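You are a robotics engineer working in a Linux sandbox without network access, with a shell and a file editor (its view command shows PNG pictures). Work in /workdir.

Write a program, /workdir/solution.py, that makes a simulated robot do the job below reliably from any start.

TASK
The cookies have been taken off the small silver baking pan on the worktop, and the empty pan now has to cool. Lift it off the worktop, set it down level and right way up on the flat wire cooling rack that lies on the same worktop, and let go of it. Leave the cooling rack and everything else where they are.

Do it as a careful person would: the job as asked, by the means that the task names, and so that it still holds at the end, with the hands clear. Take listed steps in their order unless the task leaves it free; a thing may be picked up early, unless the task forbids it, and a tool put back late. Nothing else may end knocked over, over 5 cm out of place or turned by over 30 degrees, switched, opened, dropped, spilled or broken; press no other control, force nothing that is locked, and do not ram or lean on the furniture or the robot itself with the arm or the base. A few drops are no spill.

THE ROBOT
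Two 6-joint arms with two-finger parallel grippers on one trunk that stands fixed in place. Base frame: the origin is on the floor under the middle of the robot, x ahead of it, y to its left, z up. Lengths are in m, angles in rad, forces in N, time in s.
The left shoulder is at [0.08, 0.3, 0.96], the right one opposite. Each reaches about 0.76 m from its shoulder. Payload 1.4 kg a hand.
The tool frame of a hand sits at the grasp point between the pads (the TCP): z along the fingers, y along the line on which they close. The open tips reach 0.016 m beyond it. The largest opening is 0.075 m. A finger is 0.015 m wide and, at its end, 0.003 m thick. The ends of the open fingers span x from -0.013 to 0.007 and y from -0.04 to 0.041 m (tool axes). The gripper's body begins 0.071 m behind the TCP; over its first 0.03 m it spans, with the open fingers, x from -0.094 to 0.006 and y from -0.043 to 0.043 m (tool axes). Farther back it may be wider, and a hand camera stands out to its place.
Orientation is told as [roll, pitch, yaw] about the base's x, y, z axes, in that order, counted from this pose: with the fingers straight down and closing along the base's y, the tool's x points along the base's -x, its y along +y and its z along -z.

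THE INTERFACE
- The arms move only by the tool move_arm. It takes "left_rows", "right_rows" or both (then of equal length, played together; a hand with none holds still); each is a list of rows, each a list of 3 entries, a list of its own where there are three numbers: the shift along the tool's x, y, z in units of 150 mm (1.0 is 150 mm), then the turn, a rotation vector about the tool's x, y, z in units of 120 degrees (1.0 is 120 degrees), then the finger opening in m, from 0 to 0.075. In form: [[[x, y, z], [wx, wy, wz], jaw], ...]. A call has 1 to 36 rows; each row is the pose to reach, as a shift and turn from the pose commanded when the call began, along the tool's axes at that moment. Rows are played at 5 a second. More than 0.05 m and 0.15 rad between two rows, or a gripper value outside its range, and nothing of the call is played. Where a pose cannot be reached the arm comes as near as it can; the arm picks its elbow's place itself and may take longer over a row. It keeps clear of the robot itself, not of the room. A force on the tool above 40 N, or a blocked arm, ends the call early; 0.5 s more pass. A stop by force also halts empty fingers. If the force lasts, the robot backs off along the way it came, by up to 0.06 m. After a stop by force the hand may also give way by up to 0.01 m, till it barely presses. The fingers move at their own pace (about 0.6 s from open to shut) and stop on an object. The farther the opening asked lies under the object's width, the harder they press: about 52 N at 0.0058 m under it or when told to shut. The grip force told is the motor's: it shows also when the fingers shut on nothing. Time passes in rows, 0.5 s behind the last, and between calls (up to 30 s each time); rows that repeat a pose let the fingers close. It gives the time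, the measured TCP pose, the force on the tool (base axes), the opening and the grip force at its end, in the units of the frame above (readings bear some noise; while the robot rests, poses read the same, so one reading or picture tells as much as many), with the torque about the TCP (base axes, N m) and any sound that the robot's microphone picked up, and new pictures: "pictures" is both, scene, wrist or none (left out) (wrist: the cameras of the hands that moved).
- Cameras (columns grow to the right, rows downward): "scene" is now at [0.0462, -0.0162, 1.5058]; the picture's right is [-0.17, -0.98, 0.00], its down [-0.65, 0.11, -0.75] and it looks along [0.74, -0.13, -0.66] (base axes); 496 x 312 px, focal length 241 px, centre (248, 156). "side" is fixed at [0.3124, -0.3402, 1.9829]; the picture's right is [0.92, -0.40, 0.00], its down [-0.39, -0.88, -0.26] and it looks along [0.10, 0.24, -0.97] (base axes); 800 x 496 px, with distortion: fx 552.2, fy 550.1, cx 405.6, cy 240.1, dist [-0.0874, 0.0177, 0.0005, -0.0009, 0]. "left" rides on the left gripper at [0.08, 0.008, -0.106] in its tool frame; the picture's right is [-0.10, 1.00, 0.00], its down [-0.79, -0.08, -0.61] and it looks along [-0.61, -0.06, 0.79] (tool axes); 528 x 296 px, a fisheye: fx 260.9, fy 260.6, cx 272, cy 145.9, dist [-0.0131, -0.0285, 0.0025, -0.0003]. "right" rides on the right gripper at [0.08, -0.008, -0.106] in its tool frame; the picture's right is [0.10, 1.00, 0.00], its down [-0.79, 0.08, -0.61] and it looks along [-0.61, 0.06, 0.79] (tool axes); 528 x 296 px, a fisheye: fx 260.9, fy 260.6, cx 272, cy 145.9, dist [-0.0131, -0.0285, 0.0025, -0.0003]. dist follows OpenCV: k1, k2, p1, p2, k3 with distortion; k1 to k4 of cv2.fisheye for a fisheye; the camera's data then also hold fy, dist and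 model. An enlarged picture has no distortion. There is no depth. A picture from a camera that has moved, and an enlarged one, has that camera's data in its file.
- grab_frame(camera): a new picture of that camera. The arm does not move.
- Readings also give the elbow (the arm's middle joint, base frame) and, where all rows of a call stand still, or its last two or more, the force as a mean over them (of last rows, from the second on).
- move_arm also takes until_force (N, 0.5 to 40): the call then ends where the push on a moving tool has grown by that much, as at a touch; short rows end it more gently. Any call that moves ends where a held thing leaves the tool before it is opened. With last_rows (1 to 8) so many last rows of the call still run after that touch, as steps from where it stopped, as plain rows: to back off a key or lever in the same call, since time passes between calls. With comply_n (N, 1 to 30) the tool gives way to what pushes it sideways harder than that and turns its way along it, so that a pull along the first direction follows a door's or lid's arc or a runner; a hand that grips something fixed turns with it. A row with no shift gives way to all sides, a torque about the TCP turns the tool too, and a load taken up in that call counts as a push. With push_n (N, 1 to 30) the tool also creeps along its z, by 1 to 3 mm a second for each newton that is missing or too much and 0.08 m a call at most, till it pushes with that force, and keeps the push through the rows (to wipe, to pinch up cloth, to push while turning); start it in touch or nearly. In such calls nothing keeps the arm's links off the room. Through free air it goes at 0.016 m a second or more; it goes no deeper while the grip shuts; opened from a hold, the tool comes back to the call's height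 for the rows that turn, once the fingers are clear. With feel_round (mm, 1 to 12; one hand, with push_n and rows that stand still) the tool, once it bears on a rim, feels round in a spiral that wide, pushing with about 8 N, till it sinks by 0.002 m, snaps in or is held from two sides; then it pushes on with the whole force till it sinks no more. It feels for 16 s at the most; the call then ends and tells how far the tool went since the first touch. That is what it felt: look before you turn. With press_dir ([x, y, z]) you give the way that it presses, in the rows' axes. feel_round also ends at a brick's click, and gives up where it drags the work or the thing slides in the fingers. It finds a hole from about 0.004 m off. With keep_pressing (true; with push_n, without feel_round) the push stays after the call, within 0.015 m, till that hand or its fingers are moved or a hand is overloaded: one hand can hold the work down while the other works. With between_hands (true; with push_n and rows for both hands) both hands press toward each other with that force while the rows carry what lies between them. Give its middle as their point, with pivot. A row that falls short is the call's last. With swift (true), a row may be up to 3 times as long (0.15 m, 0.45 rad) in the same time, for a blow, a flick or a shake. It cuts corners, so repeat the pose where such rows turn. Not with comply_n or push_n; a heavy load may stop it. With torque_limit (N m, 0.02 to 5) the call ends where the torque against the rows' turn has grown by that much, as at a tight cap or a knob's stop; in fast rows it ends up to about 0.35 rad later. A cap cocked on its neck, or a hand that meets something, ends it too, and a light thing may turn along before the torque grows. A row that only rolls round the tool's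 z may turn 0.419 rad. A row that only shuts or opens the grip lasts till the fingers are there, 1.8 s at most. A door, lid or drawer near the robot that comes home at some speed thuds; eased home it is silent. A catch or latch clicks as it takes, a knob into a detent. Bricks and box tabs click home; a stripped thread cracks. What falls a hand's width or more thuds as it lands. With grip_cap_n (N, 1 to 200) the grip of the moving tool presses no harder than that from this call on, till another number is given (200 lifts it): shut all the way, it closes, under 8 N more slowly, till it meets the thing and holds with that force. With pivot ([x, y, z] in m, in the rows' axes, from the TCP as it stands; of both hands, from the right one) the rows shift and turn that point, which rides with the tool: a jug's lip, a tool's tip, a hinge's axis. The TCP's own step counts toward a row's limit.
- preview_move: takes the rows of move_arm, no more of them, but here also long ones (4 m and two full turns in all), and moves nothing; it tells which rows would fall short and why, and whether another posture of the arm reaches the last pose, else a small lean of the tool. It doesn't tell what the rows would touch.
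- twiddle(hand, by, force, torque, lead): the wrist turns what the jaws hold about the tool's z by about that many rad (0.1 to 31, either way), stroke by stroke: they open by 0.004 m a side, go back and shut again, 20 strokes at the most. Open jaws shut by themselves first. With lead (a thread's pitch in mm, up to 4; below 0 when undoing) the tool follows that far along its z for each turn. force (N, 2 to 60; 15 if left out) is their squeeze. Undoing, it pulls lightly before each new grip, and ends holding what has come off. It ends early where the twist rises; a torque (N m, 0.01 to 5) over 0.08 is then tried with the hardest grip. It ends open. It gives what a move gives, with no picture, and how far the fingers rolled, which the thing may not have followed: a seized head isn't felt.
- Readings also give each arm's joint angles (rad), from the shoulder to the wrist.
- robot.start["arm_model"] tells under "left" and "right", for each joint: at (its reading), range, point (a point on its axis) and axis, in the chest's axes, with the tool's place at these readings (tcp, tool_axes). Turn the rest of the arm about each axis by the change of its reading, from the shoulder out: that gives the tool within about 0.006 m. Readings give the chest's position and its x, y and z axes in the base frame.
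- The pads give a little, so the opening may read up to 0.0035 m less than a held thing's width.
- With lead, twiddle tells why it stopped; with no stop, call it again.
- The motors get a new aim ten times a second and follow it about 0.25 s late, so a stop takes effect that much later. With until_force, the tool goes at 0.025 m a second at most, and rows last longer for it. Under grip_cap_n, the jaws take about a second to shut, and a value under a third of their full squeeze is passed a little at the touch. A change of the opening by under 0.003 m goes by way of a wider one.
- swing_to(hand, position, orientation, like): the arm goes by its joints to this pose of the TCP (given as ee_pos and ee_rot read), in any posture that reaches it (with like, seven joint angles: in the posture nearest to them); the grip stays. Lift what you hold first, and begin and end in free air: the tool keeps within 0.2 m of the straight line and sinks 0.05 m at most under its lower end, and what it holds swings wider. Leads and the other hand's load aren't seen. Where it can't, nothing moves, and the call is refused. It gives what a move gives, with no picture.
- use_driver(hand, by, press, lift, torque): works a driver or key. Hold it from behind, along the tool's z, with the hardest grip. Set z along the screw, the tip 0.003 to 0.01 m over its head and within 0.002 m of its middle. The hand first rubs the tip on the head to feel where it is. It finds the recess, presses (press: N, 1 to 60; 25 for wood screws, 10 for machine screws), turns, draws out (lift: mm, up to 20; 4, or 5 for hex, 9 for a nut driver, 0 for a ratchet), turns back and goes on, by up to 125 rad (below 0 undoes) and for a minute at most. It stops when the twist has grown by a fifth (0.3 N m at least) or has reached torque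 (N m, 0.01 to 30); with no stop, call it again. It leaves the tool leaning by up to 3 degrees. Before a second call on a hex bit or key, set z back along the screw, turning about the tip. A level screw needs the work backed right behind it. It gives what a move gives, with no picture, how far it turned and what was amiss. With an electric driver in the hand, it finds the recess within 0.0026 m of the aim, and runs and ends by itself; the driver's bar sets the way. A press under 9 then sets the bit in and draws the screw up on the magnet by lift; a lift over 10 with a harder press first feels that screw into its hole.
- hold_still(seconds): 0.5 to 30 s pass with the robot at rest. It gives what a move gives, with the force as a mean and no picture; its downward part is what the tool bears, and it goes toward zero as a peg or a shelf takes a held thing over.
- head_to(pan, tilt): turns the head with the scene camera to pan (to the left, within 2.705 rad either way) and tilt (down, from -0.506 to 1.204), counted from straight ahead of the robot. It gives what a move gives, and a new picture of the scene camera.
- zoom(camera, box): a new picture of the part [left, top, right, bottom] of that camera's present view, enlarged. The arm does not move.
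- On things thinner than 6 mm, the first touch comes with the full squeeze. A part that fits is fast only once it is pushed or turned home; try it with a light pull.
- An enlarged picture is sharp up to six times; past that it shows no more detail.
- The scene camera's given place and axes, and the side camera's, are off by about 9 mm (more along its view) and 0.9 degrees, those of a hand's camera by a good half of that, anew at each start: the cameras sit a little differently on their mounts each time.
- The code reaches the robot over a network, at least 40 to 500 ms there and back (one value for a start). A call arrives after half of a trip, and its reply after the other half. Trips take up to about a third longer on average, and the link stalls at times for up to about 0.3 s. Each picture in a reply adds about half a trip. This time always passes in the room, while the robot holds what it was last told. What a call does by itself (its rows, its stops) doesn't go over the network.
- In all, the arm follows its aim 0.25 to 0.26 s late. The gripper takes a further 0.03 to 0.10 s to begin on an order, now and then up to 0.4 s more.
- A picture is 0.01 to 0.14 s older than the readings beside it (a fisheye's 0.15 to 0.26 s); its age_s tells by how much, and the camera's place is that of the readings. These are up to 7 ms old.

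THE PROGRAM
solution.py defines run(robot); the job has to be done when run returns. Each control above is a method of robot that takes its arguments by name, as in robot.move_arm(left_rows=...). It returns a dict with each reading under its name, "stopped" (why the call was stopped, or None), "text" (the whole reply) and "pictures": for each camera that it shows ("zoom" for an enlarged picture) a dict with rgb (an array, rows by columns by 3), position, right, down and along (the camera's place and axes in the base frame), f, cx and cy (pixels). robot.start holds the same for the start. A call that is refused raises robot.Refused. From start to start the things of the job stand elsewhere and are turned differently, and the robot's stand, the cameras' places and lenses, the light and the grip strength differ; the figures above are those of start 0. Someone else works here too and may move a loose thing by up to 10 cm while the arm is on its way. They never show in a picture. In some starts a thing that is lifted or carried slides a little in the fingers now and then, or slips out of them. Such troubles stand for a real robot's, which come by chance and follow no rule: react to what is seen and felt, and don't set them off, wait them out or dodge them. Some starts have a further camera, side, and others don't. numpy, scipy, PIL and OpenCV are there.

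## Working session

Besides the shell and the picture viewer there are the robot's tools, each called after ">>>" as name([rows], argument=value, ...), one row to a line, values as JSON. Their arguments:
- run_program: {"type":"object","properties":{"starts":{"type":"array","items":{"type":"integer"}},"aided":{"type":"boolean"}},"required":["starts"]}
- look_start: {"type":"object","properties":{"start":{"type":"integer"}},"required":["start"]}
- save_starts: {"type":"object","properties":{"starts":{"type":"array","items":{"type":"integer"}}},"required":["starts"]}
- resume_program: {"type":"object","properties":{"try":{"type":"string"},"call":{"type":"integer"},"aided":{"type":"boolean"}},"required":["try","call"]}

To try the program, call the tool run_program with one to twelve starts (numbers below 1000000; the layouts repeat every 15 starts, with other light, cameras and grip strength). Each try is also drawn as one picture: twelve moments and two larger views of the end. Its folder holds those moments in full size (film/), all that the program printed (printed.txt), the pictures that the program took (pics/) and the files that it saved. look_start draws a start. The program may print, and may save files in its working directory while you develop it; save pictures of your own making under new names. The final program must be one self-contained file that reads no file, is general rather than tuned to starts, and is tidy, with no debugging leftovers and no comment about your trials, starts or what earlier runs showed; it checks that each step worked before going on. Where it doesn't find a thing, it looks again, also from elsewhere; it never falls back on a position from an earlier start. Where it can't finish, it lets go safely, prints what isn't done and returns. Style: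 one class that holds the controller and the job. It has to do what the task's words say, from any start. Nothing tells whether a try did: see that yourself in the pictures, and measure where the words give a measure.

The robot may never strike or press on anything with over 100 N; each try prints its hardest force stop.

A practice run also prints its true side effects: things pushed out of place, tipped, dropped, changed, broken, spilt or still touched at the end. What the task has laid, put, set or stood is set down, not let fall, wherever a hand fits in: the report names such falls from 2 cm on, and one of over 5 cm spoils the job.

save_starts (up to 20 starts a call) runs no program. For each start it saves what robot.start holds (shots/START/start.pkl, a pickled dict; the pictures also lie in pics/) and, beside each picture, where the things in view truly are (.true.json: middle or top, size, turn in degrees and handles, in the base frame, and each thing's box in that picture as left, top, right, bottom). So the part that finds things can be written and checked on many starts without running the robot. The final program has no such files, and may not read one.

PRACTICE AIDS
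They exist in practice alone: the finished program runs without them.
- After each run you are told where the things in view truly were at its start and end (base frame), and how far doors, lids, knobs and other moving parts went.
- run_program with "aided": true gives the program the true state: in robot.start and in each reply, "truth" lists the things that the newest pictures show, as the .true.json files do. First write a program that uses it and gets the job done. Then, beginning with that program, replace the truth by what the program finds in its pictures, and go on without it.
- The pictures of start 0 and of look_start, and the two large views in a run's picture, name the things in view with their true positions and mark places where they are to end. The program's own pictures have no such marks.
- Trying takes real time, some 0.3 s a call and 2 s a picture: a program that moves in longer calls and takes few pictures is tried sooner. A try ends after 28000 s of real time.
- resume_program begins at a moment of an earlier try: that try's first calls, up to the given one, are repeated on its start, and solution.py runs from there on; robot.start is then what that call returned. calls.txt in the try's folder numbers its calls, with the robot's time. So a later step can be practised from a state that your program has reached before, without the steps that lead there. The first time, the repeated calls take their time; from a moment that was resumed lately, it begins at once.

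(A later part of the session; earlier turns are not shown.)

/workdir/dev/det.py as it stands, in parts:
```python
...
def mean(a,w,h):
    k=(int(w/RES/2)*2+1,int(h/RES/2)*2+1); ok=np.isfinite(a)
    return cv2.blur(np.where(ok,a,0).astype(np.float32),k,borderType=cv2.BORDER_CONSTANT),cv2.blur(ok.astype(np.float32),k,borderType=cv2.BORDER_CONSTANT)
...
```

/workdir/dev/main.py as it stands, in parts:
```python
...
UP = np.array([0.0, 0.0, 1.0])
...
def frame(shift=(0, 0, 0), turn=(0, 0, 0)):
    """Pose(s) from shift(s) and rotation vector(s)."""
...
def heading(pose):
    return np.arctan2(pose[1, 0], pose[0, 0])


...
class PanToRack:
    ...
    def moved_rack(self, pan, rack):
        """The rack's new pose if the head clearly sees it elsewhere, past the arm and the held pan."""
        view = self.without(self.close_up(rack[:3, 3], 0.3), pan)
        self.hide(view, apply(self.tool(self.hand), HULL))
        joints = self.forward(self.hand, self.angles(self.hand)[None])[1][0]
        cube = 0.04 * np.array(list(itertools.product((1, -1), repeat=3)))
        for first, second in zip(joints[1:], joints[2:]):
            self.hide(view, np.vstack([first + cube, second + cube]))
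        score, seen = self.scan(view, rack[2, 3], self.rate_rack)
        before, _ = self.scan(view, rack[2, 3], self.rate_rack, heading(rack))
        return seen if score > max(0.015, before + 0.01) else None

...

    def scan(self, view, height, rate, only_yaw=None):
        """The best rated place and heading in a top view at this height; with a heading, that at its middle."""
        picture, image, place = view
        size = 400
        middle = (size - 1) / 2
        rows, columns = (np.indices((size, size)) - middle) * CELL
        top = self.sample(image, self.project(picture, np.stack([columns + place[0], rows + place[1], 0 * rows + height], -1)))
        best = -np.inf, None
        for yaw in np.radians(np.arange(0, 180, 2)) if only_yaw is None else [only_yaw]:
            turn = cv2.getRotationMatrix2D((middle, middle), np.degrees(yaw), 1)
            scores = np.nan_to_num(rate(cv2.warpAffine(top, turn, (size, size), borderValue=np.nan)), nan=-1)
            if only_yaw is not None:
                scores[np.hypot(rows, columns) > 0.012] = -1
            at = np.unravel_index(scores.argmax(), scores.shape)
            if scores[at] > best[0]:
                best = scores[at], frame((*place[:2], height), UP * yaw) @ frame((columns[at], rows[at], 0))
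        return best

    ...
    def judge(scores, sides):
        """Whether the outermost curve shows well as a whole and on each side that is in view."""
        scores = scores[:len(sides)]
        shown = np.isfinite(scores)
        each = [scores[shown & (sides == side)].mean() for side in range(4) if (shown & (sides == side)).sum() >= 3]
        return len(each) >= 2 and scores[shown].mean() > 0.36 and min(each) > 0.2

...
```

```bash
cd /workdir; cat dev/wrap.py; cat dev/brief.py; ls runs | tail -20
```

```text
# ===== practice wrapper =====
import pickle, time, traceback, sys
LOG = []
class Rec:
    def __init__(s, robot): s.r = robot; s.start = robot.start; s.Refused = robot.Refused
    def __getattr__(s, name):
        f = getattr(s.r, name)
        def g(**kw):
            stack = [fr.name for fr in traceback.extract_stack() if hasattr(PanToRack, fr.name)]
            try: out = f(**kw)
            except s.Refused as e:
                LOG.append(dict(kind='refused', name=name, kw=kw, stack=stack, err=str(e))); raise
            LOG.append(dict(kind='call', name=name, kw=kw, stack=stack, r=out)); return out
        return g
def spy(name):
    f = getattr(PanToRack, name); static = isinstance(PanToRack.__dict__[name], staticmethod)
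    def g(self, *a, **k):
        t = time.process_time(); out = None
        try:
            out = f(*a, **k) if static else f(self, *a, **k); return out
        finally:
            e = dict(kind=name, cpu=time.process_time() - t, out=out, hand=self.hand, wall=self.wall, twist=self.twist, pan=self.pan, held=self.held, slant=self.slant,
                     args=[a[0][0], len(a[1]), *a[2:]] if name == 'fit' else list(a) if name in ('fit', 'judge', 'bear', 'moved_rack', 'transfer', 'carry', 'room_on_rack') else None)
            if name in ('sight', 'pinch'): e['fingers'] = self.fingers()
            LOG.append(e)
    g.__name__ = 'spy'; setattr(PanToRack, name, g)
for n in ('fit', 'judge', 'sight', 'survey', 'choose_grip', 'bear', 'moved_rack', 'scan', 'carry', 'room_on_rack', 'pinch'): spy(n)
def run(robot):
    LOG.clear(); LOG.append(dict(kind='start', r=robot.start))
    try:
        job = PanToRack(Rec(robot)); LOG[0]['mount'] = job.mount; job.run()
    except Exception: traceback.print_exc(file=sys.stdout)
    finally: pickle.dump(LOG, open('log.pkl', 'wb'))
from show import *; import glob
def brief(run):
    L=load(run); out=[]; last=None; q=None; Q=[]; feet=[]; fing=[]; n=0
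    def flush():
        if Q:
            a=np.array(Q); s='   wrist q min %.2f %.2f %.2f'%tuple(a[:,:3].min(0))
            if fing: f=np.array(fing); s+=' | held a %.0f..%.0f bk %.0f..%.0f al %.0f gf %.0f looks %d'%(f[:,0].min(),f[:,0].max(),f[:,3].min(),f[:,3].max(),np.abs(f[:,2]).max(),gf,len(f))
            if feet: s+=' | carry foot %d..%d tilt<=%d; last foot %d'%(min(f[0] for f in feet),max(f[0] for f in feet),max(f[1] for f in feet),lastfoot)
            print(s)
        Q.clear(); feet.clear(); fing.clear()
    print(run)
    for i,e in enumerate(L):
        k=e['kind']
        if k=='call' and e['name']=='move_arm':
            last=e
            if e['r']['stopped']: print('  ',i,'STOPPED',e['stack'][2:],e['r']['stopped'])
        elif k=='refused': print('  ',i,'REFUSED',e['stack'],e['err'])
        elif k=='judge':
            q0=q; q=qual(*e['args'])
            if not e['out']: print('  ',i,'bad fit %.2f %.2f %.2f %d'%q,last['stack'][2:4])
        elif k=='sight':
            Q.append(q); t=thing(last['r'],'small baking pan')
            if e['held'] is not None:
                fing.append(np.array(e['fingers'])*[57.3,1e3,1e3,1e3]); gf=last['r'][e['hand']+'_grip_force']
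                if t: lastfoot=round((t['foot_top_z'][0]-0.91)*1e3)
                if t and 'carry' in last['stack']: feet.append((lastfoot,t['tilt']))
        elif k=='survey' and e['out']:
            flush(); p,r=e['out']; rel=np.linalg.inv(r)@p
            print('  ',i,'survey pan',(p[:3,3]*1e3).round(),'rel',(rel[:2,3]*1e3).round(),'%.0f tilt %.1f'%(np.degrees(heading(rel)),np.degrees(tilt(p))),'q %.2f %.2f | %.2f %.2f'%(*q0[:2],*q[:2]),end=' ')
        elif k=='room_on_rack': print('room %.0f'%(e['out']*1e3))
        elif k=='choose_grip': print('   grip',e['hand'],'long' if abs(e['wall'][1,3])>.05 else 'short','lean %.0f'%np.degrees(np.arccos(-e['twist'][2,2])))
        elif k=='moved_rack':
            sc=np.array([x['out'][0] for x in L[i-2:i]])*100
            if e['out'] is not None or sc[0]-sc[1]>0.4: print('  ',i,'moved_rack',sc,(L[i-2]['out'][1][:2,3]-e['args'][1][:2,3])*1e3,'MOVED' if e['out'] is not None else '')
    flush()
for a in sys.argv[1:]:
    for run in sorted(glob.glob('runs/%s*'%a)): brief(run)
002_start0
003_start0
004_start13
005_start5
006_start5
007_start5
008_start14
008_start5
008_start8
008_start9
010_start5
010_start8
011_start0
011_start1
011_start9
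012_start0
012_start2
012_start3
012_start4
012_start7
```

```bash
cd /workdir; sed -n 285,475p dev/main.py
```

```text
    def choose_grip(self, pan, rack):
        """Pick the hand, the wall and the tool's lean that reach both the pan and the rack best."""
        start = levelled(pan, rack[2, 3] + CLEARANCE)
        options = []
        for hand, side, flip, lean in itertools.product(HANDS, range(4), (1, -1), (-0.12, 0, 0.13, 0.26, 0.4)):
            self.hand = hand
            self.wall = frame(turn=UP * side * np.pi / 2) @ frame((RIM_HALF[side % 2], 0, RIM_HEIGHT))
            self.twist = frame(turn=UP * flip * np.pi / 2) @ frame(turn=(0, np.pi - lean, 0))
            tools = np.array([pan @ self.grip_pose(), frame(UP * 0.02) @ pan @ self.grip_pose(back=0.09)])
            ease = self.solve(hand, tools)[1].min() + 0.05
            if ease > 0.06:
                worth, _ = self.choose_place(start, rack, self.grip_pose(HANG_ANGLE), ease)
                worth -= 0.12 * abs(lean) + (0.04 if side % 2 == 0 else 0) + self.intrusion(tools, pan, rack).max()
                options.append((worth, hand, self.wall, self.twist))
        if not options:
            raise RuntimeError("no hand reaches the pan")
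        _, self.hand, self.wall, self.twist = max(options, key=lambda option: option[0])

    def choose_place(self, start, rack, grip, ease=np.inf):
        """The best end pose above the rack for this grip: as nearly lengthwise and central as the arm allows."""
        ends, costs = [], []
        for half_turn, skew, side, slide in itertools.product(
                (0, np.pi), (0, 0.07, 0.14, 0.35, 0.55, 0.8, 1.15, 1.5), (1, -1), (0, -0.03, 0.03)):
            end = rack @ frame((slide, 0, END_CLEARANCE), UP * (half_turn + side * skew))
            turn = np.linalg.norm(between(start, end)[1])
            if turn < 2:
                ends.append(end)
                costs.append((0.4 * skew if skew < 0.2 else 0.14 + 0.12 * skew) + abs(slide) + 0.02 * turn)
        # The arm gives under the load, so the hand is sent to a steeper pose than it takes.
        tools = np.array([self.route(start, end, 5) for end in ends]) @ self.hinge(0.08) @ grip
        margins = self.solve(self.hand, tools.reshape(-1, 4, 4))[1].reshape(len(ends), -1).min(1)
        margins = np.minimum(margins, min(ease, 0.4))
        worth = margins - 2 * np.maximum(0.12 - margins, 0) - costs - self.intrusion(tools, start, rack).max(1)
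        return worth.max(), ends[worth.argmax()]

    @staticmethod
    def route(start, end, count):
        """Poses from start to end: sideways first, turning and going ahead only near the rack."""
        shift, turn = between(start, end)
        share = np.linspace(0, 1, count)
        late = np.clip(1 - (1 - share) * max(1, abs(shift[1]) / 0.2), 0, 1)
        shares = np.stack([late if shift[0] > 0 else share, share, share], axis=1)
        return frame(start[:3, 3] + shares * shift, np.outer(heading(start) + late * turn[2], UP))

    @staticmethod
    def intrusion(tools, pan, rack):
        """Cost of a hand that reaches past pan and rack beside the rack, where other things may stand."""
        points = apply(tools, HULL)
        aside = np.abs(points[..., 1] - rack[1, 3]) > np.abs(rack[1, :2]) @ RACK_HALF + 0.06
        return 5 * (aside * np.maximum(points[..., 0] - min(pan[0, 3], rack[0, 3]), 0)).max(-1)

    # ---------------------------------------------------------------- arm control

    def tool(self, hand):
        turn = Rotation.from_euler("xyz", self.now[hand + "_ee_rot"]).as_rotvec()
        return frame(self.now[hand + "_ee_pos"], turn) @ np.diag([-1.0, 1.0, -1.0, 1.0])

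    def drive(self, hand, poses, jaw, pictures="none", strict=True):
        """Play poses as steps from the measured one, so that each call also makes up for the arm's sag."""
        shifts, turns = between(self.tool(hand), poses)
        aim = self.aim[hand]
        rows = [[(shift @ aim / 0.15).tolist(), (turn @ aim / np.radians(120)).tolist(), jaw]
                for shift, turn in zip(shifts, turns)]
        self.now = self.robot.move_arm(**{hand + "_rows": rows}, pictures=pictures)
        self.aim[hand] = frame(turn=turns[-1])[:3, :3] @ aim
        if self.now["stopped"]:
            self.aim[hand] = self.tool(hand)[:3, :3]
            if strict:
                raise RuntimeError(f"the arm was stopped ({self.now['stopped']})")

    def line(self, shift, turn, step):
        """Poses that shift and turn the working hand evenly, and rest at the end."""
        here = self.tool(self.hand)
        count = int(np.clip(max(np.linalg.norm(shift) / step, np.linalg.norm(turn) / (4 * step)) + 1, 1, 35))
        shares = np.minimum(np.arange(1, count + 2) / count, 1)[:, None]
        return frame(here[:3, 3] + shares * shift, shares * turn) @ frame(-here[:3, 3]) @ here

    def glide(self, goal, jaw, step):
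        self.drive(self.hand, self.line(*between(self.tool(self.hand), goal), step), jaw, "wrist")

    def nudge(self, shift, turn, jaw):
        self.drive(self.hand, self.line(shift, turn, 0.008), jaw, strict=False)

    def travel(self, hand, goal, jaw, pictures="none"):
        """Go far by turning the joints evenly, in an arch where the hand would come low."""
        start, end = self.angles(hand), self.solve(hand, goal[None])[0][0]
        for count in range(2, 36):
            shares = np.linspace(0, 1, count + 1)
            poses = self.forward(hand, start + np.outer(shares, end - start))[0]
            lowest = apply(poses, HULL)[..., 2].min(1)
            dip = max(0, min(lowest[0], lowest[-1]) - lowest.min())
            poses[:, 2, 3] += min(1.5 * dip + 0.01, 0.1) * np.sin(np.pi * shares)
            shifts, turns = between(poses[:-1], poses[1:])
            if np.linalg.norm(shifts, axis=1).max() < 0.03 and np.linalg.norm(turns, axis=1).max() < 0.11:
                break
        self.drive(hand, np.concatenate([poses[1:], poses[-1:]]), jaw, pictures)

    def park(self, hand):
        """Take a hand off the worktop and out of the head's view."""
        side = HANDS[hand]
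        goal = frame((0.25, side * 0.45, WORKTOP + 0.11), UP * side * 0.65) @ frame(turn=(0, np.pi - 0.4, 0))
        if np.linalg.norm(between(self.tool(hand), goal)[0]) > 0.04:
            self.travel(hand, goal, 0.075)

    def joints(self, hand, key):
        model = self.robot.start["arm_model"][hand]
        return np.array(model[key], float)[np.any(model["axis"], axis=1)]

    def angles(self, hand):
        moving = np.any(self.robot.start["arm_model"][hand]["axis"], axis=1)
        return np.array(self.now[hand + "_joint angles"])[moving]

    def forward(self, hand, angles):
        """Tool poses, joint points and joint axes for rows of joint angles."""
        start = self.robot.start
        model = start["arm_model"][hand]
        pose = frame(start["chest position"], Rotation.from_matrix(np.transpose(start["chest axes"])).as_rotvec())
        pose = np.tile(pose, (len(angles), 1, 1))
        points, axes = [], []
        for point, axis, change in zip(self.joints(hand, "point"), unit(self.joints(hand, "axis")),
                                       (angles - self.joints(hand, "at")).T):
            points.append(apply(pose, point[None])[:, 0])
            axes.append(pose[:, :3, :3] @ axis)
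            pose = pose @ frame(point, np.outer(change, axis)) @ frame(-point)
        tool = frame(model["tcp"], Rotation.from_matrix(np.transpose(model["tool_axes"])).as_rotvec())
        return pose @ tool, np.stack(points, 1), np.stack(axes, 1)

    def solve(self, hand, goals):
        """Joint angles for tool poses, and how far they stay from the limits (negative: out of reach)."""
        low, high = self.joints(hand, "range").T
        low[2] = 0.3  # the elbow stays bent
        angles = np.tile([0, 0.5, 1.4, 0.6, np.pi / 2, 0], (len(goals), 1))
        _, points, axes = self.forward(hand, angles[:1])
        reach = goals[:, :3, 3] - points[0, 0]
        angles[:, 0] = np.arctan2(reach[:, 1], reach[:, 0]) * np.sign(axes[0, 0, 2])
        for _ in range(20):
            tools, points, axes = self.forward(hand, angles)
            shift, turn = between(tools, goals)
            error = np.hstack([shift, 0.2 * turn])
            slope = np.concatenate([np.cross(axes, tools[:, None, :3, 3] - points), 0.2 * axes], axis=2)
            step = np.linalg.solve(slope @ slope.swapaxes(1, 2) + 2e-4 * np.eye(6), slope @ error[..., None])[..., 0]
            step /= np.maximum(1, 2 * np.abs(step).max(1, keepdims=True))
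            angles = np.clip(angles + step, low, high)
        miss = np.linalg.norm(error, axis=1)
        return angles, np.where(miss < 0.002, np.minimum(angles - low, high - angles).min(1), -10 * miss)

    # ---------------------------------------------------------------- looking

    def survey(self):
        """Find pan and rack, going through one view after another until both have been seen."""
        pan = rack = None
        for views in self.viewpoints():
            if pan is None:
                pan = self.find_pan(views)
            if rack is None:
                rack = self.find_rack(views, pan)
            if pan is not None and rack is not None:
                rest = self.resting_height(pan, rack)
                self.worktop = (pan[2, 3] - rest + rack[2, 3] - RACK_HEIGHT) / 2
                top = self.worktop + RACK_HEIGHT
                return self.along_sight(pan, self.worktop + rest), levelled(self.along_sight(rack, top), top)
        raise RuntimeError(f"the {'pan' if pan is None else 'cooling rack'} was not found")

    def viewpoints(self):
        """Lists of (picture, image, place shown): from the head ahead and turned, then from each hand."""
        for pan_angle, middle in ((0, 0), (0.45, 0.4), (-0.45, -0.4), (0, 0.1)):
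            self.now = self.robot.head_to(pan=pan_angle, tilt=0.85)
            self.scene = self.now["pictures"]["scene"]
            yield [self.close_up((0.6, middle + y, self.worktop), 0.28) for y in (-0.26, 0, 0.26)]
        for hand, side in HANDS.items():
            self.travel(hand, frame((0.33, side * 0.15, WORKTOP + 0.22), (0, np.pi - 0.25, 0)), 0.075, "wrist")
            view = *self.hand_view(hand), np.array([0.6, side * 0.15, WORKTOP])
            self.park(hand)
            yield [view]

    def close_up(self, place, half):
        """An enlarged picture of a square of the worktop from the head."""
        corners = np.array(place) + half * np.array([[1, 1, 0], [1, -1, 0], [-1, 1, 0], [-1, -1, 0]])
        size = np.array(self.scene["rgb"].shape[1::-1])
        pixels = self.project(self.scene, corners)
        low = np.clip(pixels.min(0), 0, size - 60)
        high = np.clip(pixels.max(0), low + 60, size)
        picture = self.robot.zoom(camera="scene", box=[int(v) for v in (*low, *high)])["pictures"]["zoom"]
        return picture, self.brightness(picture), np.array(place)

    def find_pan(self, views):
        height = self.worktop + RIM_HEIGHT + RACK_HEIGHT / 2
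        found = [(*self.scan(view, height, self.rate_pan), view) for view in views]
        for _, rim, view in sorted(found, key=lambda entry: -entry[0]):
            view = self.nearer(view, rim, 0.19)
```

```bash
cd /workdir; cat dev/show.py; cat dev/vis.py; python3 dev/brief.py 012
```

```text
import sys,pickle,numpy as np
sys.path.insert(0,'dev')
from main import *
np.set_printoptions(precision=1,suppress=True,linewidth=220)
def thing(r,name):
    t=r.get('truth') or []
    if isinstance(t,dict): t=t['things']
    for o in t:
        if o['name']==name: return dict(o,centre=o.get('centre',o.get('top')))
def load(run): return pickle.load(open(run+'/log.pkl','rb'))
J=PanToRack.__new__(PanToRack); J.rim=J.outline(RIM_HALF,RIM_CORNER,RIM_HEIGHT); J.floor=J.outline(FLOOR_HALF,FLOOR_CORNER,FLOOR_HEIGHT); J.border=J.outline(RACK_HALF-0.002,0.018,-0.002); J.pan_model=[(J.rim,WIRE),(J.floor,CREASE)]; J.rack_model=[(J.border,LAST_WIRE)]; J.random=np.random.default_rng(0)
def qual(s,sides):
    rim,fl=s[:len(sides)],s[len(sides):]; sh=np.isfinite(rim)
    each=[rim[sh&(sides==k)].mean() for k in range(4) if (sh&(sides==k)).sum()>=3]
    return rim[sh].mean(),(min(each) if each else 0),(np.nanmean(fl) if np.isfinite(fl).any() else 0),sh.sum()
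def show(run,only=None):
    L=load(run); last=None; q=None
    for i,e in enumerate(L):
        k=e['kind']
        if k=='call':
            r=e['r']
            if e['name']=='move_arm':
                last=e; h='left' if 'left_rows' in e['kw'] else 'right'
                if r['stopped']: print(i,'STOPPED',e['stack'][1:],r['stopped'])
                if ('let_go' in e['stack']) and (only is None or 'let_go' in only): print(i,e['stack'][2],np.array(r[h+'_ee_pos'])*1e3,'F',r[h+'_force'],'gap',r[h+'_finger_gap'])
        elif k=='refused': print(i,'REFUSED',e['stack'],e['err'])
        elif k=='judge': q0=q; q=qual(*e['args'])
        elif k=='sight':
            if only is not None and not set(only)&set(last['stack']): continue
            r=last['r']; h=e['hand']; t=thing(r,'small baking pan'); f=e['fingers']; P=e['pan']
            if e.get('slant') is not None and e['held'] is not None and 'pinch' not in last['stack']: P=P@np.linalg.inv(e['slant'])
            c=apply(P,np.array([[0,0,0.0125]]))[0]; W=P@e['wall']; low=apply(P,J.floor[0][:,0])[:,2].min()-0.0015
            s='%3d %-8s a%3.0f out%5.1f al%5.1f bk%5.1f q %.2f %.2f %.2f n%2d nose%5.1f roll%5.1f low%4.0f gap%4.1f gf%3.0f Fz%3.0f'%(i,[x for x in last['stack'] if x not in('run','transfer')][0][:8],np.degrees(f[0]),*(np.array(f[1:])*1e3),*q,-np.degrees(W[2,0]),np.degrees(W[2,1]),(low-0.91)*1e3,r[h+'_finger_gap']*1e3,r[h+'_grip_force'],r[h+'_force'][2])
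            if t: s+=' | err %s yaw%3.0f tilt %s foot%4.0f'%(((c-t['centre'])*1e3).round(),(np.degrees(heading(P))-t['yaw']+90)%180-90,t['tilt'],(t['foot_top_z'][0]-0.91)*1e3)
            print(s)
        elif k=='survey' and e['out']:
            p,r=e['out']; print(i,'survey pan',p[:3,3]*1e3,'%.0f tilt %.1f'%(np.degrees(heading(p)),np.degrees(tilt(p))),'q %.2f %.2f %.2f %d'%q0,'rack',r[:2,3]*1e3,'q %.2f %.2f'%q[:2],'%.0f'%np.degrees(heading(r)),'cpu %.1f'%e['cpu'],'scans',np.array([x['out'][0] for x in L[max(0,i-16):i] if x['kind']=='scan'])*100)
        elif k=='room_on_rack': print('   room %.0f'%(e['out']*1e3))
        elif k=='choose_grip':
            print(i,'grip',e['hand'],e['wall'][:2,3]*1e3,'lean %.0f'%np.degrees(np.arccos(-e['twist'][2,2])),'cpu %.1f'%e['cpu'])
        elif k=='moved_rack':
            print(i,'moved_rack',np.array([x['out'][0] for x in L[i-2:i]])*100,(L[i-2]['out'][1][:2,3]-e['args'][1][:2,3])*1e3,'%.0f'%((np.degrees(heading(L[i-2]['out'][1])-heading(e['args'][1]))+90)%180-90),'MOVED' if e['out'] is not None else '')
        elif k=='carry' and e['out'] is not None:
            rel=np.linalg.inv(e['args'][0])@e['out']; print(i,'carried to',rel[:2,3]*1e3,'%.0f'%np.degrees(heading(rel)))
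if __name__=='__main__': show(sys.argv[1],sys.argv[2:] or None)
from show import *; from mont import mont
def draw(pic,pan=None,rack=None,img=None,scale=2):
    im=pic['rgb'][...,::-1].copy()
    if img is not None: im[np.isnan(img)]=im[np.isnan(img)]//2+np.array([60,0,0],np.uint8)
    im=cv2.resize(im,None,fx=scale,fy=scale,interpolation=cv2.INTER_CUBIC)
    def dots(P,col):
        for u,v in J.project(pic,P):
            if abs(u)<2000 and abs(v)<2000: cv2.circle(im,(int((u*scale-.5)*4),int((v*scale-.5)*4)),4,col,-1,cv2.LINE_AA,2)
    if pan is not None:
        for C in (J.rim,J.floor): dots(apply(pan,C[0][:,::4].reshape(-1,3)),(0,0,255))
    if rack is not None: dots(apply(rack,J.outline(RACK_HALF,0.01,0)[0][:,::4].reshape(-1,3)),(0,255,0))
    return im
def lastfit(L,i):
    while L[i]['kind']!='fit': i-=1
    return L[i]
if __name__=='__main__':
    L=load(sys.argv[1]); ims=[]
    for i in map(int,sys.argv[2:]):
        f=lastfit(L,i); e=L[i]
        ims.append(draw(f['args'][0],f['out'][0],e['out'][1] if e['kind'] in('survey','look_down') and e['out'] else None))
    mont(ims,'pics/m0.png',2,900)
runs/012_start0
   19 survey pan [ 524. -292.  927.] rel [ -67. -386.] 71 tilt 0.6 q 0.66 0.55 | 0.58 0.50 room -401
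   grip right long lean 0
   88 moved_rack [24.1 20.5] [-1.  1.] MOVED
   wrist q min 0.46 0.26 0.28 | held a 38..41 bk -7..-4 al 6 gf 52 looks 18 | carry foot 28..42 tilt<=2; last foot 26
   188 survey pan [599. 105. 945.] rel [10. 11.] 137 tilt 1.4 q 0.56 0.47 | 0.61 0.55 room -28
   grip right long lean 23
   266 bad fit 0.33 0.21 0.32 13 ['transfer', 'lift']
   288 moved_rack [7.1 6. ] [-5.  3.] MOVED
   wrist q min 0.38 0.22 0.28 | held a 37..41 bk -9..-4 al 6 gf 52 looks 12 | carry foot 34..49 tilt<=2; last foot 24
   348 survey pan [557. 102. 947.] rel [-33.   8.] 175 tilt 1.0 q 0.59 0.51 | 0.60 0.52 room 15
runs/012_start2
   19 survey pan [ 656. -109.  899.] rel [  45. -285.] 13 tilt 0.9 q 0.60 0.57 | 0.56 0.53 room -273
   grip right short lean 23
   100 moved_rack [26.5 21.8] [-5.  1.] MOVED
   132 bad fit 0.36 0.22 0.28 13 ['transfer', 'carry']
   wrist q min 0.37 0.23 0.13 | held a 38..43 bk -6..-3 al 8 gf 51 looks 14 | carry foot 34..47 tilt<=2; last foot 25
   183 survey pan [610. 181. 918.] rel [7. 6.] 0 tilt 1.2 q 0.53 0.47 | 0.51 0.42 room 26
runs/012_start3
   19 survey pan [ 534. -173.  914.] rel [ -46. -310.] 64 tilt 0.5 q 0.64 0.50 | 0.54 0.42 room -329
   grip right long lean 7
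   80 moved_rack [26.8 25.1] [-3.  5.] MOVED
   wrist q min 0.51 0.20 0.26 | held a 37..43 bk -5..2 al 5 gf 59 looks 17 | carry foot 30..45 tilt<=3; last foot 24
   180 survey pan [589. 143. 931.] rel [9. 5.] 137 tilt 0.8 q 0.57 0.49 | 0.56 0.52 room -22
   grip left short lean 7
   245 moved_rack [11.  10.6] [-5. -1.] 
   wrist q min 0.48 0.35 0.26 | held a 37..42 bk -5..-3 al 5 gf 59 looks 10 | carry foot 22..38 tilt<=3; last foot 29
   301 survey pan [591. 135. 932.] rel [11. -3.] 172 tilt 0.3 q 0.57 0.53 | 0.57 0.48 room 16
runs/012_start4
   19 survey pan [ 546. -222.  906.] rel [-381.  -91.] 10 tilt 0.8 q 0.63 0.50 | 0.53 0.44 room -320
   grip right long lean 23
   wrist q min 0.45 0.35 0.28 | held a 38..41 bk -8..-5 al 1 gf 54 looks 14 | carry foot 33..43 tilt<=1; last foot 18
   161 survey pan [569. 137. 923.] rel [-34.  -1.] 10 tilt 1.5 q 0.62 0.53 | 0.53 0.43 room 15
runs/012_start7
   19 survey pan [ 545. -238.  913.] rel [ -28. -291.] 91 tilt 0.6 q 0.63 0.53 | 0.55 0.49 room -291
   grip right long lean 0
   31 bad fit 0.31 0.08 0.34 17 ['transfer', 'approach']
   34 bad fit 0.36 0.30 0.18 19 ['transfer', 'approach']
   wrist q min 0.36 0.30 0.18
   57 survey pan [ 514. -310.  914.] rel [ -53. -365.] 91 tilt 0.1 q 0.61 0.51 | 0.53 0.46 room -364
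   grip right long lean 0
   118 moved_rack [24.  19.4] [1. 1.] MOVED
   wrist q min 0.51 0.27 0.27 | held a 36..38 bk -8..-2 al 4 gf 54 looks 16 | carry foot 32..39 tilt<=3; last foot 29
   209 survey pan [574.  50. 928.] rel [-14.  -3.] 136 tilt 1.3 q 0.57 0.40 | 0.57 0.51 room -21
   grip right long lean 7
   290 moved_rack [5.4 4.7] [-5.  5.] 
   310 moved_rack [5.3 4.4] [-7.  3.] 
   wrist q min 0.42 0.24 0.30 | held a 37..40 bk -5..6 al 7 gf 53 looks 11 | carry foot 47..51 tilt<=3; last foot 30
   349 survey pan [555.  53. 929.] rel [-31.  -1.] 168 tilt 0.6 q 0.58 0.47 | 0.56 0.51 room 11
```

```bash
cd /workdir; sed -n 470,505p dev/main.py; cat dev/mont.py; ls runs/012_start0 runs/012_start0/pics | head -30; df -h /workdir | tail -1; nproc
```

```text
    def find_pan(self, views):
        height = self.worktop + RIM_HEIGHT + RACK_HEIGHT / 2
        found = [(*self.scan(view, height, self.rate_pan), view) for view in views]
        for _, rim, view in sorted(found, key=lambda entry: -entry[0]):
            view = self.nearer(view, rim, 0.19)
            pan, good = self.fit(view, self.pan_model, frame(-UP * RIM_HEIGHT) @ rim, 0.012, 0.045)
            if good:
                return pan
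        return None

    def find_rack(self, views, pan):
        height = self.worktop + RACK_HEIGHT
        found = [(*self.scan(self.without(view, pan), height, self.rate_rack), view) for view in views]
        score, rough, view = max(found, key=lambda entry: entry[0])
        if score < 0.04:
            return None
        rack, good = self.fit(self.without(self.nearer(view, rough, 0.24), pan), self.rack_model, rough, 0.01, 0.015)
        return rack if good else rough

    def nearer(self, view, thing, half):
        return view if view[0].get("model") == "fisheye" else self.close_up(thing[:3, 3], half)

    def along_sight(self, thing, height):
        """A pose moved along the head's line of sight to a known height, which a picture tells poorly."""
        ray = thing[:3, 3] - self.scene["position"]
        return frame(ray * (height - thing[2, 3]) / ray[2]) @ thing

    def moved_rack(self, pan, rack):
        """The rack's new pose if the head clearly sees it elsewhere, past the arm and the held pan."""
        view = self.without(self.close_up(rack[:3, 3], 0.3), pan)
        self.hide(view, apply(self.tool(self.hand), HULL))
        joints = self.forward(self.hand, self.angles(self.hand)[None])[1][0]
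        cube = 0.04 * np.array(list(itertools.product((1, -1), repeat=3)))
        for first, second in zip(joints[1:], joints[2:]):
            self.hide(view, np.vstack([first + cube, second + cube]))
import sys,cv2,numpy as np
def mont(ims,out,cols=3,w=620,labels=None):
    ims=[cv2.imread(i) if isinstance(i,str) else i for i in ims]
    ims=[cv2.cvtColor(i,cv2.COLOR_GRAY2BGR) if i.ndim==2 else i for i in ims]
    ims=[cv2.resize(i,(w,int(i.shape[0]*w/i.shape[1])),interpolation=cv2.INTER_AREA if i.shape[1]>w else cv2.INTER_CUBIC) for i in ims]
    if labels:
        for i,l in zip(ims,labels): cv2.putText(i,str(l),(4,16),0,0.5,(0,0,255),1,cv2.LINE_AA)
    rows=[]
    for k in range(0,len(ims),cols):
        r=ims[k:k+cols]; h=max(i.shape[0] for i in r)
        r=[np.pad(i,((0,h-i.shape[0]),(0,0),(0,0))) for i in r]
        r=np.hstack(r); rows.append(np.pad(r,((0,0),(0,w*cols-r.shape[1]),(0,0))))
    cv2.imwrite(out,np.vstack(rows))
if __name__=='__main__':
    fs=sys.argv[4:]
    mont(fs,sys.argv[1],int(sys.argv[2]),int(sys.argv[3]),[f.split('/')[1][-10:]+' '+f.split('/')[-1] for f in fs])
runs/012_start0:
calls.txt
film
film.png
log.pkl
pics
printed.txt
solution.py

runs/012_start0/pics:
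000_left.json
000_left.png
000_right.json
000_right.png
000_scene.json
000_scene.png
000_side.json
000_side.png
004_scene.json
004_scene.png
005_zoom.json
005_zoom.png
006_zoom.json
006_zoom.png
007_zoom.json
007_zoom.png
008_zoom.json
008_zoom.png
009_zoom.json
009_zoom.png
/dev/vda        252G  2.3G   79G   3% /
2
```

```bash
cd /workdir; cp dev/main.py dev/main_v012.py; python3 - <<'E'
s=open('dev/main.py').read()
s=s.replace('''        before, _ = self.scan(view, rack[2, 3], self.rate_rack, heading(rack))
''','''        before, _ = self.scan(view, rack[2, 3], self.rate_rack, rack)
''')
s=s.replace('''    def scan(self, view, height, rate, only_yaw=None):
        """The best rated place and heading in a top view at this height; with a heading, that at its middle."""
''','''    def scan(self, view, height, rate, near=None):
        """The best rated place and heading in a top view at this height, anywhere or near a given pose."""
''')
s=s.replace('''        for yaw in np.radians(np.arange(0, 180, 2)) if only_yaw is None else [only_yaw]:
''','''        for yaw in np.radians(np.arange(0, 180, 2)):
            if near is not None and abs(np.sin(yaw - heading(near))) > 0.08:
                continue
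''')
s=s.replace('''            if only_yaw is not None:
                scores[np.hypot(rows, columns) > 0.012] = -1
            at = np.unravel_index(scores.argmax(), scores.shape)
            if scores[at] > best[0]:
                best = scores[at], frame((*place[:2], height), UP * yaw) @ frame((columns[at], rows[at], 0))
''','''            axes = frame((*place[:2], height), UP * yaw)
            if near is not None:
                x, y, _ = (np.linalg.inv(axes) @ near)[:3, 3]
                scores[np.hypot(columns - x, rows - y) > 0.014] = -1
            at = np.unravel_index(scores.argmax(), scores.shape)
            if scores[at] > best[0]:
                best = scores[at], axes @ frame((columns[at], rows[at], 0))
''')
s=s.replace('''    @staticmethod
    def judge(scores, sides):
        """Whether the outermost curve shows well as a whole and on each side that is in view."""
''','''    def judge(self, scores, sides):
        """Whether the outermost curve shows well as a whole and on each side that is in view."""
        whole, weakest = (0.36, 0.2) if self.held is None else (0.28, 0.12)  # a held pan is known to be there
''')
s=s.replace("scores[shown].mean() > 0.36 and min(each) > 0.2","scores[shown].mean() > whole and min(each) > weakest")
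open('dev/main.py','w').write(s)
E
cat dev/main.py dev/wrap.py > solution.py
```

```text
(no output)
```

>>> run_program(starts=[6,10,11,12,13,14], aided=true)

```text
start 6: the program ran to its end; ended at 126 s after 88 calls; force stops 0; side effects: none; picture: runs/013_start6/film.png
truly, at the start (base frame, m): small baking pan middle [0.532, -0.114, 0.922], turned 163.0 degrees; cooling rack top [0.56, 0.214, 0.928], turned -2.0 degrees; dish cloth middle [0.602, 0.558, 0.911], its own corners [[0.433, 0.717, 0.911], [0.444, 0.412, 0.912], [0.752, 0.411, 0.911], [0.741, 0.715, 0.911]], 100% lying open; mini oven door middle [0.667, -0.401, 1.053], turned to -0.0 degrees (shut 0.0, open 88.0); cooling rack middle [0.56, 0.214, 0.919], turned -2.0 degrees; right supply cupboard cupboard door middle [0.465, -0.475, 0.515], turned to 0.0 degrees (shut 0.0, open 94.0)
truly, at the end (base frame, m): small baking pan middle [0.593, 0.225, 0.94], turned 177.0 degrees; cooling rack top [0.56, 0.214, 0.928], turned -2.0 degrees; dish cloth middle [0.602, 0.558, 0.911], its own corners [[0.433, 0.717, 0.911], [0.444, 0.412, 0.912], [0.752, 0.411, 0.911], [0.741, 0.715, 0.911]], 100% lying open; cooling rack middle [0.56, 0.214, 0.919], turned -2.0 degrees; mini oven door middle [0.667, -0.401, 1.053], turned to -0.0 degrees (shut 0.0, open 88.0); mini oven timer dial middle [0.653, -0.622, 1.004], turned to -0.0 degrees (shut 0.0, open 270.0); mini oven temperature dial middle [0.653, -0.622, 1.102], turned to -0.0 degrees (shut 0.0, open 270.0)
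truly, parts that move: mini oven door turns from 0 (shut) to 88 (open) degrees: -0 at the start, -0 to -0 on the way, -0 at the end; right supply cupboard cupboard door turns from 0 (shut) to 94 (open) degrees: 0 at the start, 0 to 0 on the way, 0 at the end; mini oven timer dial turns from 0 (shut) to 270 (open) degrees: -0 at the start, -0 to -0 on the way, -0 at the end; mini oven temperature dial turns from 0 (shut) to 270 (open) degrees: -0 at the start, -0 to -0 on the way, -0 at the end; left supply cupboard cupboard door turns from 0 (shut) to 94 (open) degrees: 0 at the start, 0 to 0 on the way, 0 at the end; top supply cupboard drawer slides from 0 (shut) to 475 (open) mm: 0 at the start, 0 to 0 on the way, 0 at the end; second supply cupboard drawer slides from 0 (shut) to 475 (open) mm: 0 at the start, 0 to 0 on the way, 0 at the end
Starting afresh: the pan is not where it was.
Done: the pan lies level on the cooling rack and the hands are clear.

start 10: the program ran to its end; ended at 147 s after 94 calls; force stops 0; side effects: none; picture: runs/013_start10/film.png
truly, at the start (base frame, m): small baking pan middle [0.532, -0.213, 0.922], turned -93.0 degrees; cooling rack top [0.59, 0.102, 0.928], turned 0.0 degrees; cooling rack middle [0.59, 0.102, 0.919], turned 0.0 degrees; dish cloth middle [0.602, 0.508, 0.911], its own corners [[0.433, 0.667, 0.911], [0.444, 0.362, 0.912], [0.752, 0.361, 0.911], [0.741, 0.665, 0.911]], 100% lying open; top supply cupboard drawer middle [0.663, 0.378, 0.787], slid to 0.0 (shut 0.0, open 0.475); mini oven door middle [0.667, -0.451, 1.053], turned to -0.0 degrees (shut 0.0, open 88.0); left supply cupboard cupboard door middle [0.465, -0.118, 0.515], turned to 0.0 degrees (shut 0.0, open 94.0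); second supply cupboard drawer middle [0.663, 0.378, 0.641], slid to 0.0 (shut 0.0, open 0.475)
truly, at the end (base frame, m): small baking pan middle [0.562, 0.101, 0.94], turned -10.0 degrees; cooling rack top [0.59, 0.102, 0.928], turned 0.0 degrees; dish cloth middle [0.602, 0.508, 0.911], its own corners [[0.433, 0.667, 0.911], [0.444, 0.362, 0.912], [0.752, 0.361, 0.911], [0.741, 0.665, 0.911]], 100% lying open; mini oven door middle [0.667, -0.451, 1.053], turned to -0.0 degrees (shut 0.0, open 88.0)
truly, parts that move: top supply cupboard drawer slides from 0 (shut) to 475 (open) mm: 0 at the start, 0 to 0 on the way, 0 at the end; mini oven door turns from 0 (shut) to 88 (open) degrees: -0 at the start, -0 to -0 on the way, -0 at the end; left supply cupboard cupboard door turns from 0 (shut) to 94 (open) degrees: 0 at the start, 0 to 0 on the way, 0 at the end; second supply cupboard drawer slides from 0 (shut) to 475 (open) mm: 0 at the start, 0 to 0 on the way, 0 at the end
Done: the pan lies level on the cooling rack and the hands are clear.

start 11: the program ran to its end; ended at 80 s after 49 calls; force stops 0; side effects: none; picture: runs/013_start11/film.png
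truly, at the start (base frame, m): small baking pan middle [0.504, -0.248, 0.922], turned -90.0 degrees; cooling rack top [0.552, 0.147, 0.928], turned 71.0 degrees; cooling rack middle [0.552, 0.147, 0.919], turned 71.0 degrees; mini oven door middle [0.667, -0.351, 1.053], turned to -0.0 degrees (shut 0.0, open 88.0); top supply cupboard drawer middle [0.663, 0.478, 0.787], slid to 0.0 (shut 0.0, open 0.475); right supply cupboard cupboard door middle [0.465, -0.425, 0.515], turned to 0.0 degrees (shut 0.0, open 94.0); dish cloth middle [0.602, 0.608, 0.911], its own corners [[0.433, 0.767, 0.911], [0.444, 0.462, 0.912], [0.752, 0.461, 0.911], [0.741, 0.765, 0.911]], 100% lying open
truly, at the end (base frame, m): small baking pan middle [0.554, 0.149, 0.94], turned -98.0 degrees; cooling rack top [0.552, 0.147, 0.928], turned 71.0 degrees; dish cloth middle [0.602, 0.608, 0.911], its own corners [[0.433, 0.767, 0.911], [0.444, 0.462, 0.912], [0.752, 0.461, 0.911], [0.741, 0.765, 0.911]], 100% lying open; mini oven timer dial middle [0.653, -0.572, 1.004], turned to -0.0 degrees (shut 0.0, open 270.0); mini oven temperature dial middle [0.653, -0.572, 1.102], turned to -0.0 degrees (shut 0.0, open 270.0); mini oven door middle [0.667, -0.351, 1.053], turned to -0.0 degrees (shut 0.0, open 88.0); cooling rack middle [0.552, 0.147, 0.919], turned 71.0 degrees
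truly, parts that move: mini oven door turns from 0 (shut) to 88 (open) degrees: -0 at the start, -0 to -0 on the way, -0 at the end; top supply cupboard drawer slides from 0 (shut) to 475 (open) mm: 0 at the start, 0 to 0 on the way, 0 at the end; right supply cupboard cupboard door turns from 0 (shut) to 94 (open) degrees: 0 at the start, 0 to 0 on the way, 0 at the end; mini oven timer dial turns from 0 (shut) to 270 (open) degrees: -0 at the start, -0 to -0 on the way, -0 at the end; mini oven temperature dial turns from 0 (shut) to 270 (open) degrees: -0 at the start, -0 to -0 on the way, -0 at the end
Done: the pan lies level on the cooling rack and the hands are clear.

start 12: the program ran to its end; ended at 212 s after 134 calls; force stops 0; side effects: none; picture: runs/013_start12/film.png
truly, at the start (base frame, m): small baking pan middle [0.654, -0.121, 0.922], turned 18.0 degrees; cooling rack top [0.59, 0.196, 0.928], turned 0.0 degrees; cooling rack middle [0.59, 0.196, 0.919], turned 0.0 degrees; top supply cupboard drawer middle [0.663, 0.428, 0.787], slid to 0.0 (shut 0.0, open 0.475); dish cloth middle [0.602, 0.558, 0.911], its own corners [[0.433, 0.717, 0.911], [0.444, 0.412, 0.912], [0.752, 0.411, 0.911], [0.741, 0.715, 0.911]], 100% lying open; mini oven door middle [0.667, -0.401, 1.053], turned to -0.0 degrees (shut 0.0, open 88.0); right supply cupboard cupboard door middle [0.465, -0.475, 0.515], turned to 0.0 degrees (shut 0.0, open 94.0); second supply cupboard drawer middle [0.663, 0.428, 0.641], slid to 0.0 (shut 0.0, open 0.475)
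truly, at the end (base frame, m): small baking pan middle [0.594, 0.188, 0.94], turned -2.0 degrees; cooling rack top [0.59, 0.196, 0.928], turned 0.0 degrees; dish cloth middle [0.602, 0.558, 0.911], its own corners [[0.433, 0.717, 0.911], [0.444, 0.412, 0.912], [0.752, 0.411, 0.911], [0.741, 0.715, 0.911]], 100% lying open; mini oven door middle [0.667, -0.401, 1.053], turned to -0.0 degrees (shut 0.0, open 88.0); cooling rack middle [0.59, 0.196, 0.919], turned 0.0 degrees; mini oven timer dial middle [0.653, -0.622, 1.004], turned to -0.0 degrees (shut 0.0, open 270.0); mini oven temperature dial middle [0.653, -0.622, 1.102], turned to -0.0 degrees (shut 0.0, open 270.0)
truly, parts that move: top supply cupboard drawer slides from 0 (shut) to 475 (open) mm: 0 at the start, 0 to 0 on the way, 0 at the end; mini oven door turns from 0 (shut) to 88 (open) degrees: -0 at the start, -0 to -0 on the way, -0 at the end; right supply cupboard cupboard door turns from 0 (shut) to 94 (open) degrees: 0 at the start, 0 to 0 on the way, 0 at the end; second supply cupboard drawer slides from 0 (shut) to 475 (open) mm: 0 at the start, 0 to 0 on the way, 0 at the end; mini oven timer dial turns from 0 (shut) to 270 (open) degrees: -0 at the start, -0 to -0 on the way, -0 at the end; mini oven temperature dial turns from 0 (shut) to 270 (open) degrees: -0 at the start, -0 to -0 on the way, -0 at the end; left supply cupboard cupboard door turns from 0 (shut) to 94 (open) degrees: 0 at the start, 0 to 0 on the way, 0 at the end
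Starting afresh: the pan is not where it was.
Done: the pan lies level on the cooling rack and the hands are clear.

start 13: the program ran to its end; ended at 185 s after 134 calls; force stops 0; side effects: none; picture: runs/013_start13/film.png
truly, at the start (base frame, m): small baking pan middle [0.549, -0.145, 0.922], turned 80.0 degrees; cooling rack top [0.59, 0.163, 0.928], turned 0.0 degrees; cooling rack middle [0.59, 0.163, 0.919], turned 0.0 degrees; top supply cupboard drawer middle [0.663, 0.428, 0.787], slid to 0.0 (shut 0.0, open 0.475); dish cloth middle [0.602, 0.558, 0.911], its own corners [[0.433, 0.717, 0.911], [0.444, 0.412, 0.912], [0.752, 0.411, 0.911], [0.741, 0.715, 0.911]], 100% lying open; mini oven door middle [0.667, -0.401, 1.053], turned to -0.0 degrees (shut 0.0, open 88.0); right supply cupboard cupboard door middle [0.465, -0.475, 0.515], turned to 0.0 degrees (shut 0.0, open 94.0); second supply cupboard drawer middle [0.663, 0.428, 0.641], slid to 0.0 (shut 0.0, open 0.475)
truly, at the end (base frame, m): small baking pan middle [0.6, 0.164, 0.94], turned 178.0 degrees; cooling rack top [0.59, 0.163, 0.928], turned 0.0 degrees; dish cloth middle [0.602, 0.558, 0.911], its own corners [[0.433, 0.717, 0.911], [0.444, 0.412, 0.912], [0.752, 0.411, 0.911], [0.741, 0.715, 0.911]], 100% lying open; mini oven door middle [0.667, -0.401, 1.053], turned to -0.0 degrees (shut 0.0, open 88.0); mini oven timer dial middle [0.653, -0.622, 1.004], turned to -0.0 degrees (shut 0.0, open 270.0); mini oven temperature dial middle [0.653, -0.622, 1.102], turned to -0.0 degrees (shut 0.0, open 270.0)
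truly, parts that move: top supply cupboard drawer slides from 0 (shut) to 475 (open) mm: 0 at the start, 0 to 0 on the way, 0 at the end; mini oven door turns from 0 (shut) to 88 (open) degrees: -0 at the start, -0 to -0 on the way, -0 at the end; right supply cupboard cupboard door turns from 0 (shut) to 94 (open) degrees: 0 at the start, 0 to 0 on the way, 0 at the end; second supply cupboard drawer slides from 0 (shut) to 475 (open) mm: 0 at the start, 0 to 0 on the way, 0 at the end; mini oven timer dial turns from 0 (shut) to 270 (open) degrees: -0 at the start, -0 to -0 on the way, -0 at the end; mini oven temperature dial turns from 0 (shut) to 270 (open) degrees: -0 at the start, -0 to -0 on the way, -0 at the end; left supply cupboard cupboard door turns from 0 (shut) to 94 (open) degrees: 0 at the start, 0 to 0 on the way, 0 at the end
Done: the pan lies level on the cooling rack and the hands are clear.

start 14: the program ran to its end; ended at 97 s after 54 calls; force stops 0; side effects: none; picture: runs/013_start14/film.png
truly, at the start (base frame, m): small baking pan middle [0.534, -0.127, 0.922], turned 149.0 degrees; cooling rack top [0.59, 0.187, 0.928], turned 0.0 degrees; cooling rack middle [0.59, 0.187, 0.919], turned 0.0 degrees; mini oven door middle [0.667, -0.351, 1.053], turned to -0.0 degrees (shut 0.0, open 88.0); top supply cupboard drawer middle [0.663, 0.478, 0.787], slid to 0.0 (shut 0.0, open 0.475); right supply cupboard cupboard door middle [0.465, -0.425, 0.515], turned to 0.0 degrees (shut 0.0, open 94.0); dish cloth middle [0.602, 0.608, 0.911], its own corners [[0.433, 0.767, 0.911], [0.444, 0.462, 0.912], [0.752, 0.461, 0.911], [0.741, 0.765, 0.911]], 100% lying open
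truly, at the end (base frame, m): small baking pan middle [0.587, 0.186, 0.94], turned -179.0 degrees; cooling rack top [0.59, 0.187, 0.928], turned 0.0 degrees; dish cloth middle [0.602, 0.608, 0.911], its own corners [[0.433, 0.767, 0.911], [0.444, 0.462, 0.912], [0.752, 0.461, 0.911], [0.741, 0.765, 0.911]], 100% lying open; mini oven timer dial middle [0.653, -0.572, 1.004], turned to -0.0 degrees (shut 0.0, open 270.0); mini oven temperature dial middle [0.653, -0.572, 1.102], turned to -0.0 degrees (shut 0.0, open 270.0); mini oven door middle [0.667, -0.351, 1.053], turned to -0.0 degrees (shut 0.0, open 88.0); cooling rack middle [0.59, 0.187, 0.919], turned 0.0 degrees
truly, parts that move: mini oven door turns from 0 (shut) to 88 (open) degrees: -0 at the start, -0 to -0 on the way, -0 at the end; top supply cupboard drawer slides from 0 (shut) to 475 (open) mm: 0 at the start, 0 to 0 on the way, 0 at the end; right supply cupboard cupboard door turns from 0 (shut) to 94 (open) degrees: 0 at the start, 0 to 0 on the way, 0 at the end; mini oven timer dial turns from 0 (shut) to 270 (open) degrees: -0 at the start, -0 to -0 on the way, -0 at the end; mini oven temperature dial turns from 0 (shut) to 270 (open) degrees: -0 at the start, -0 to -0 on the way, -0 at the end; left supply cupboard cupboard door turns from 0 (shut) to 94 (open) degrees: 0 at the start, 0 to 0 on the way, 0 at the end
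Done: the pan lies level on the cooling rack and the hands are clear.
```

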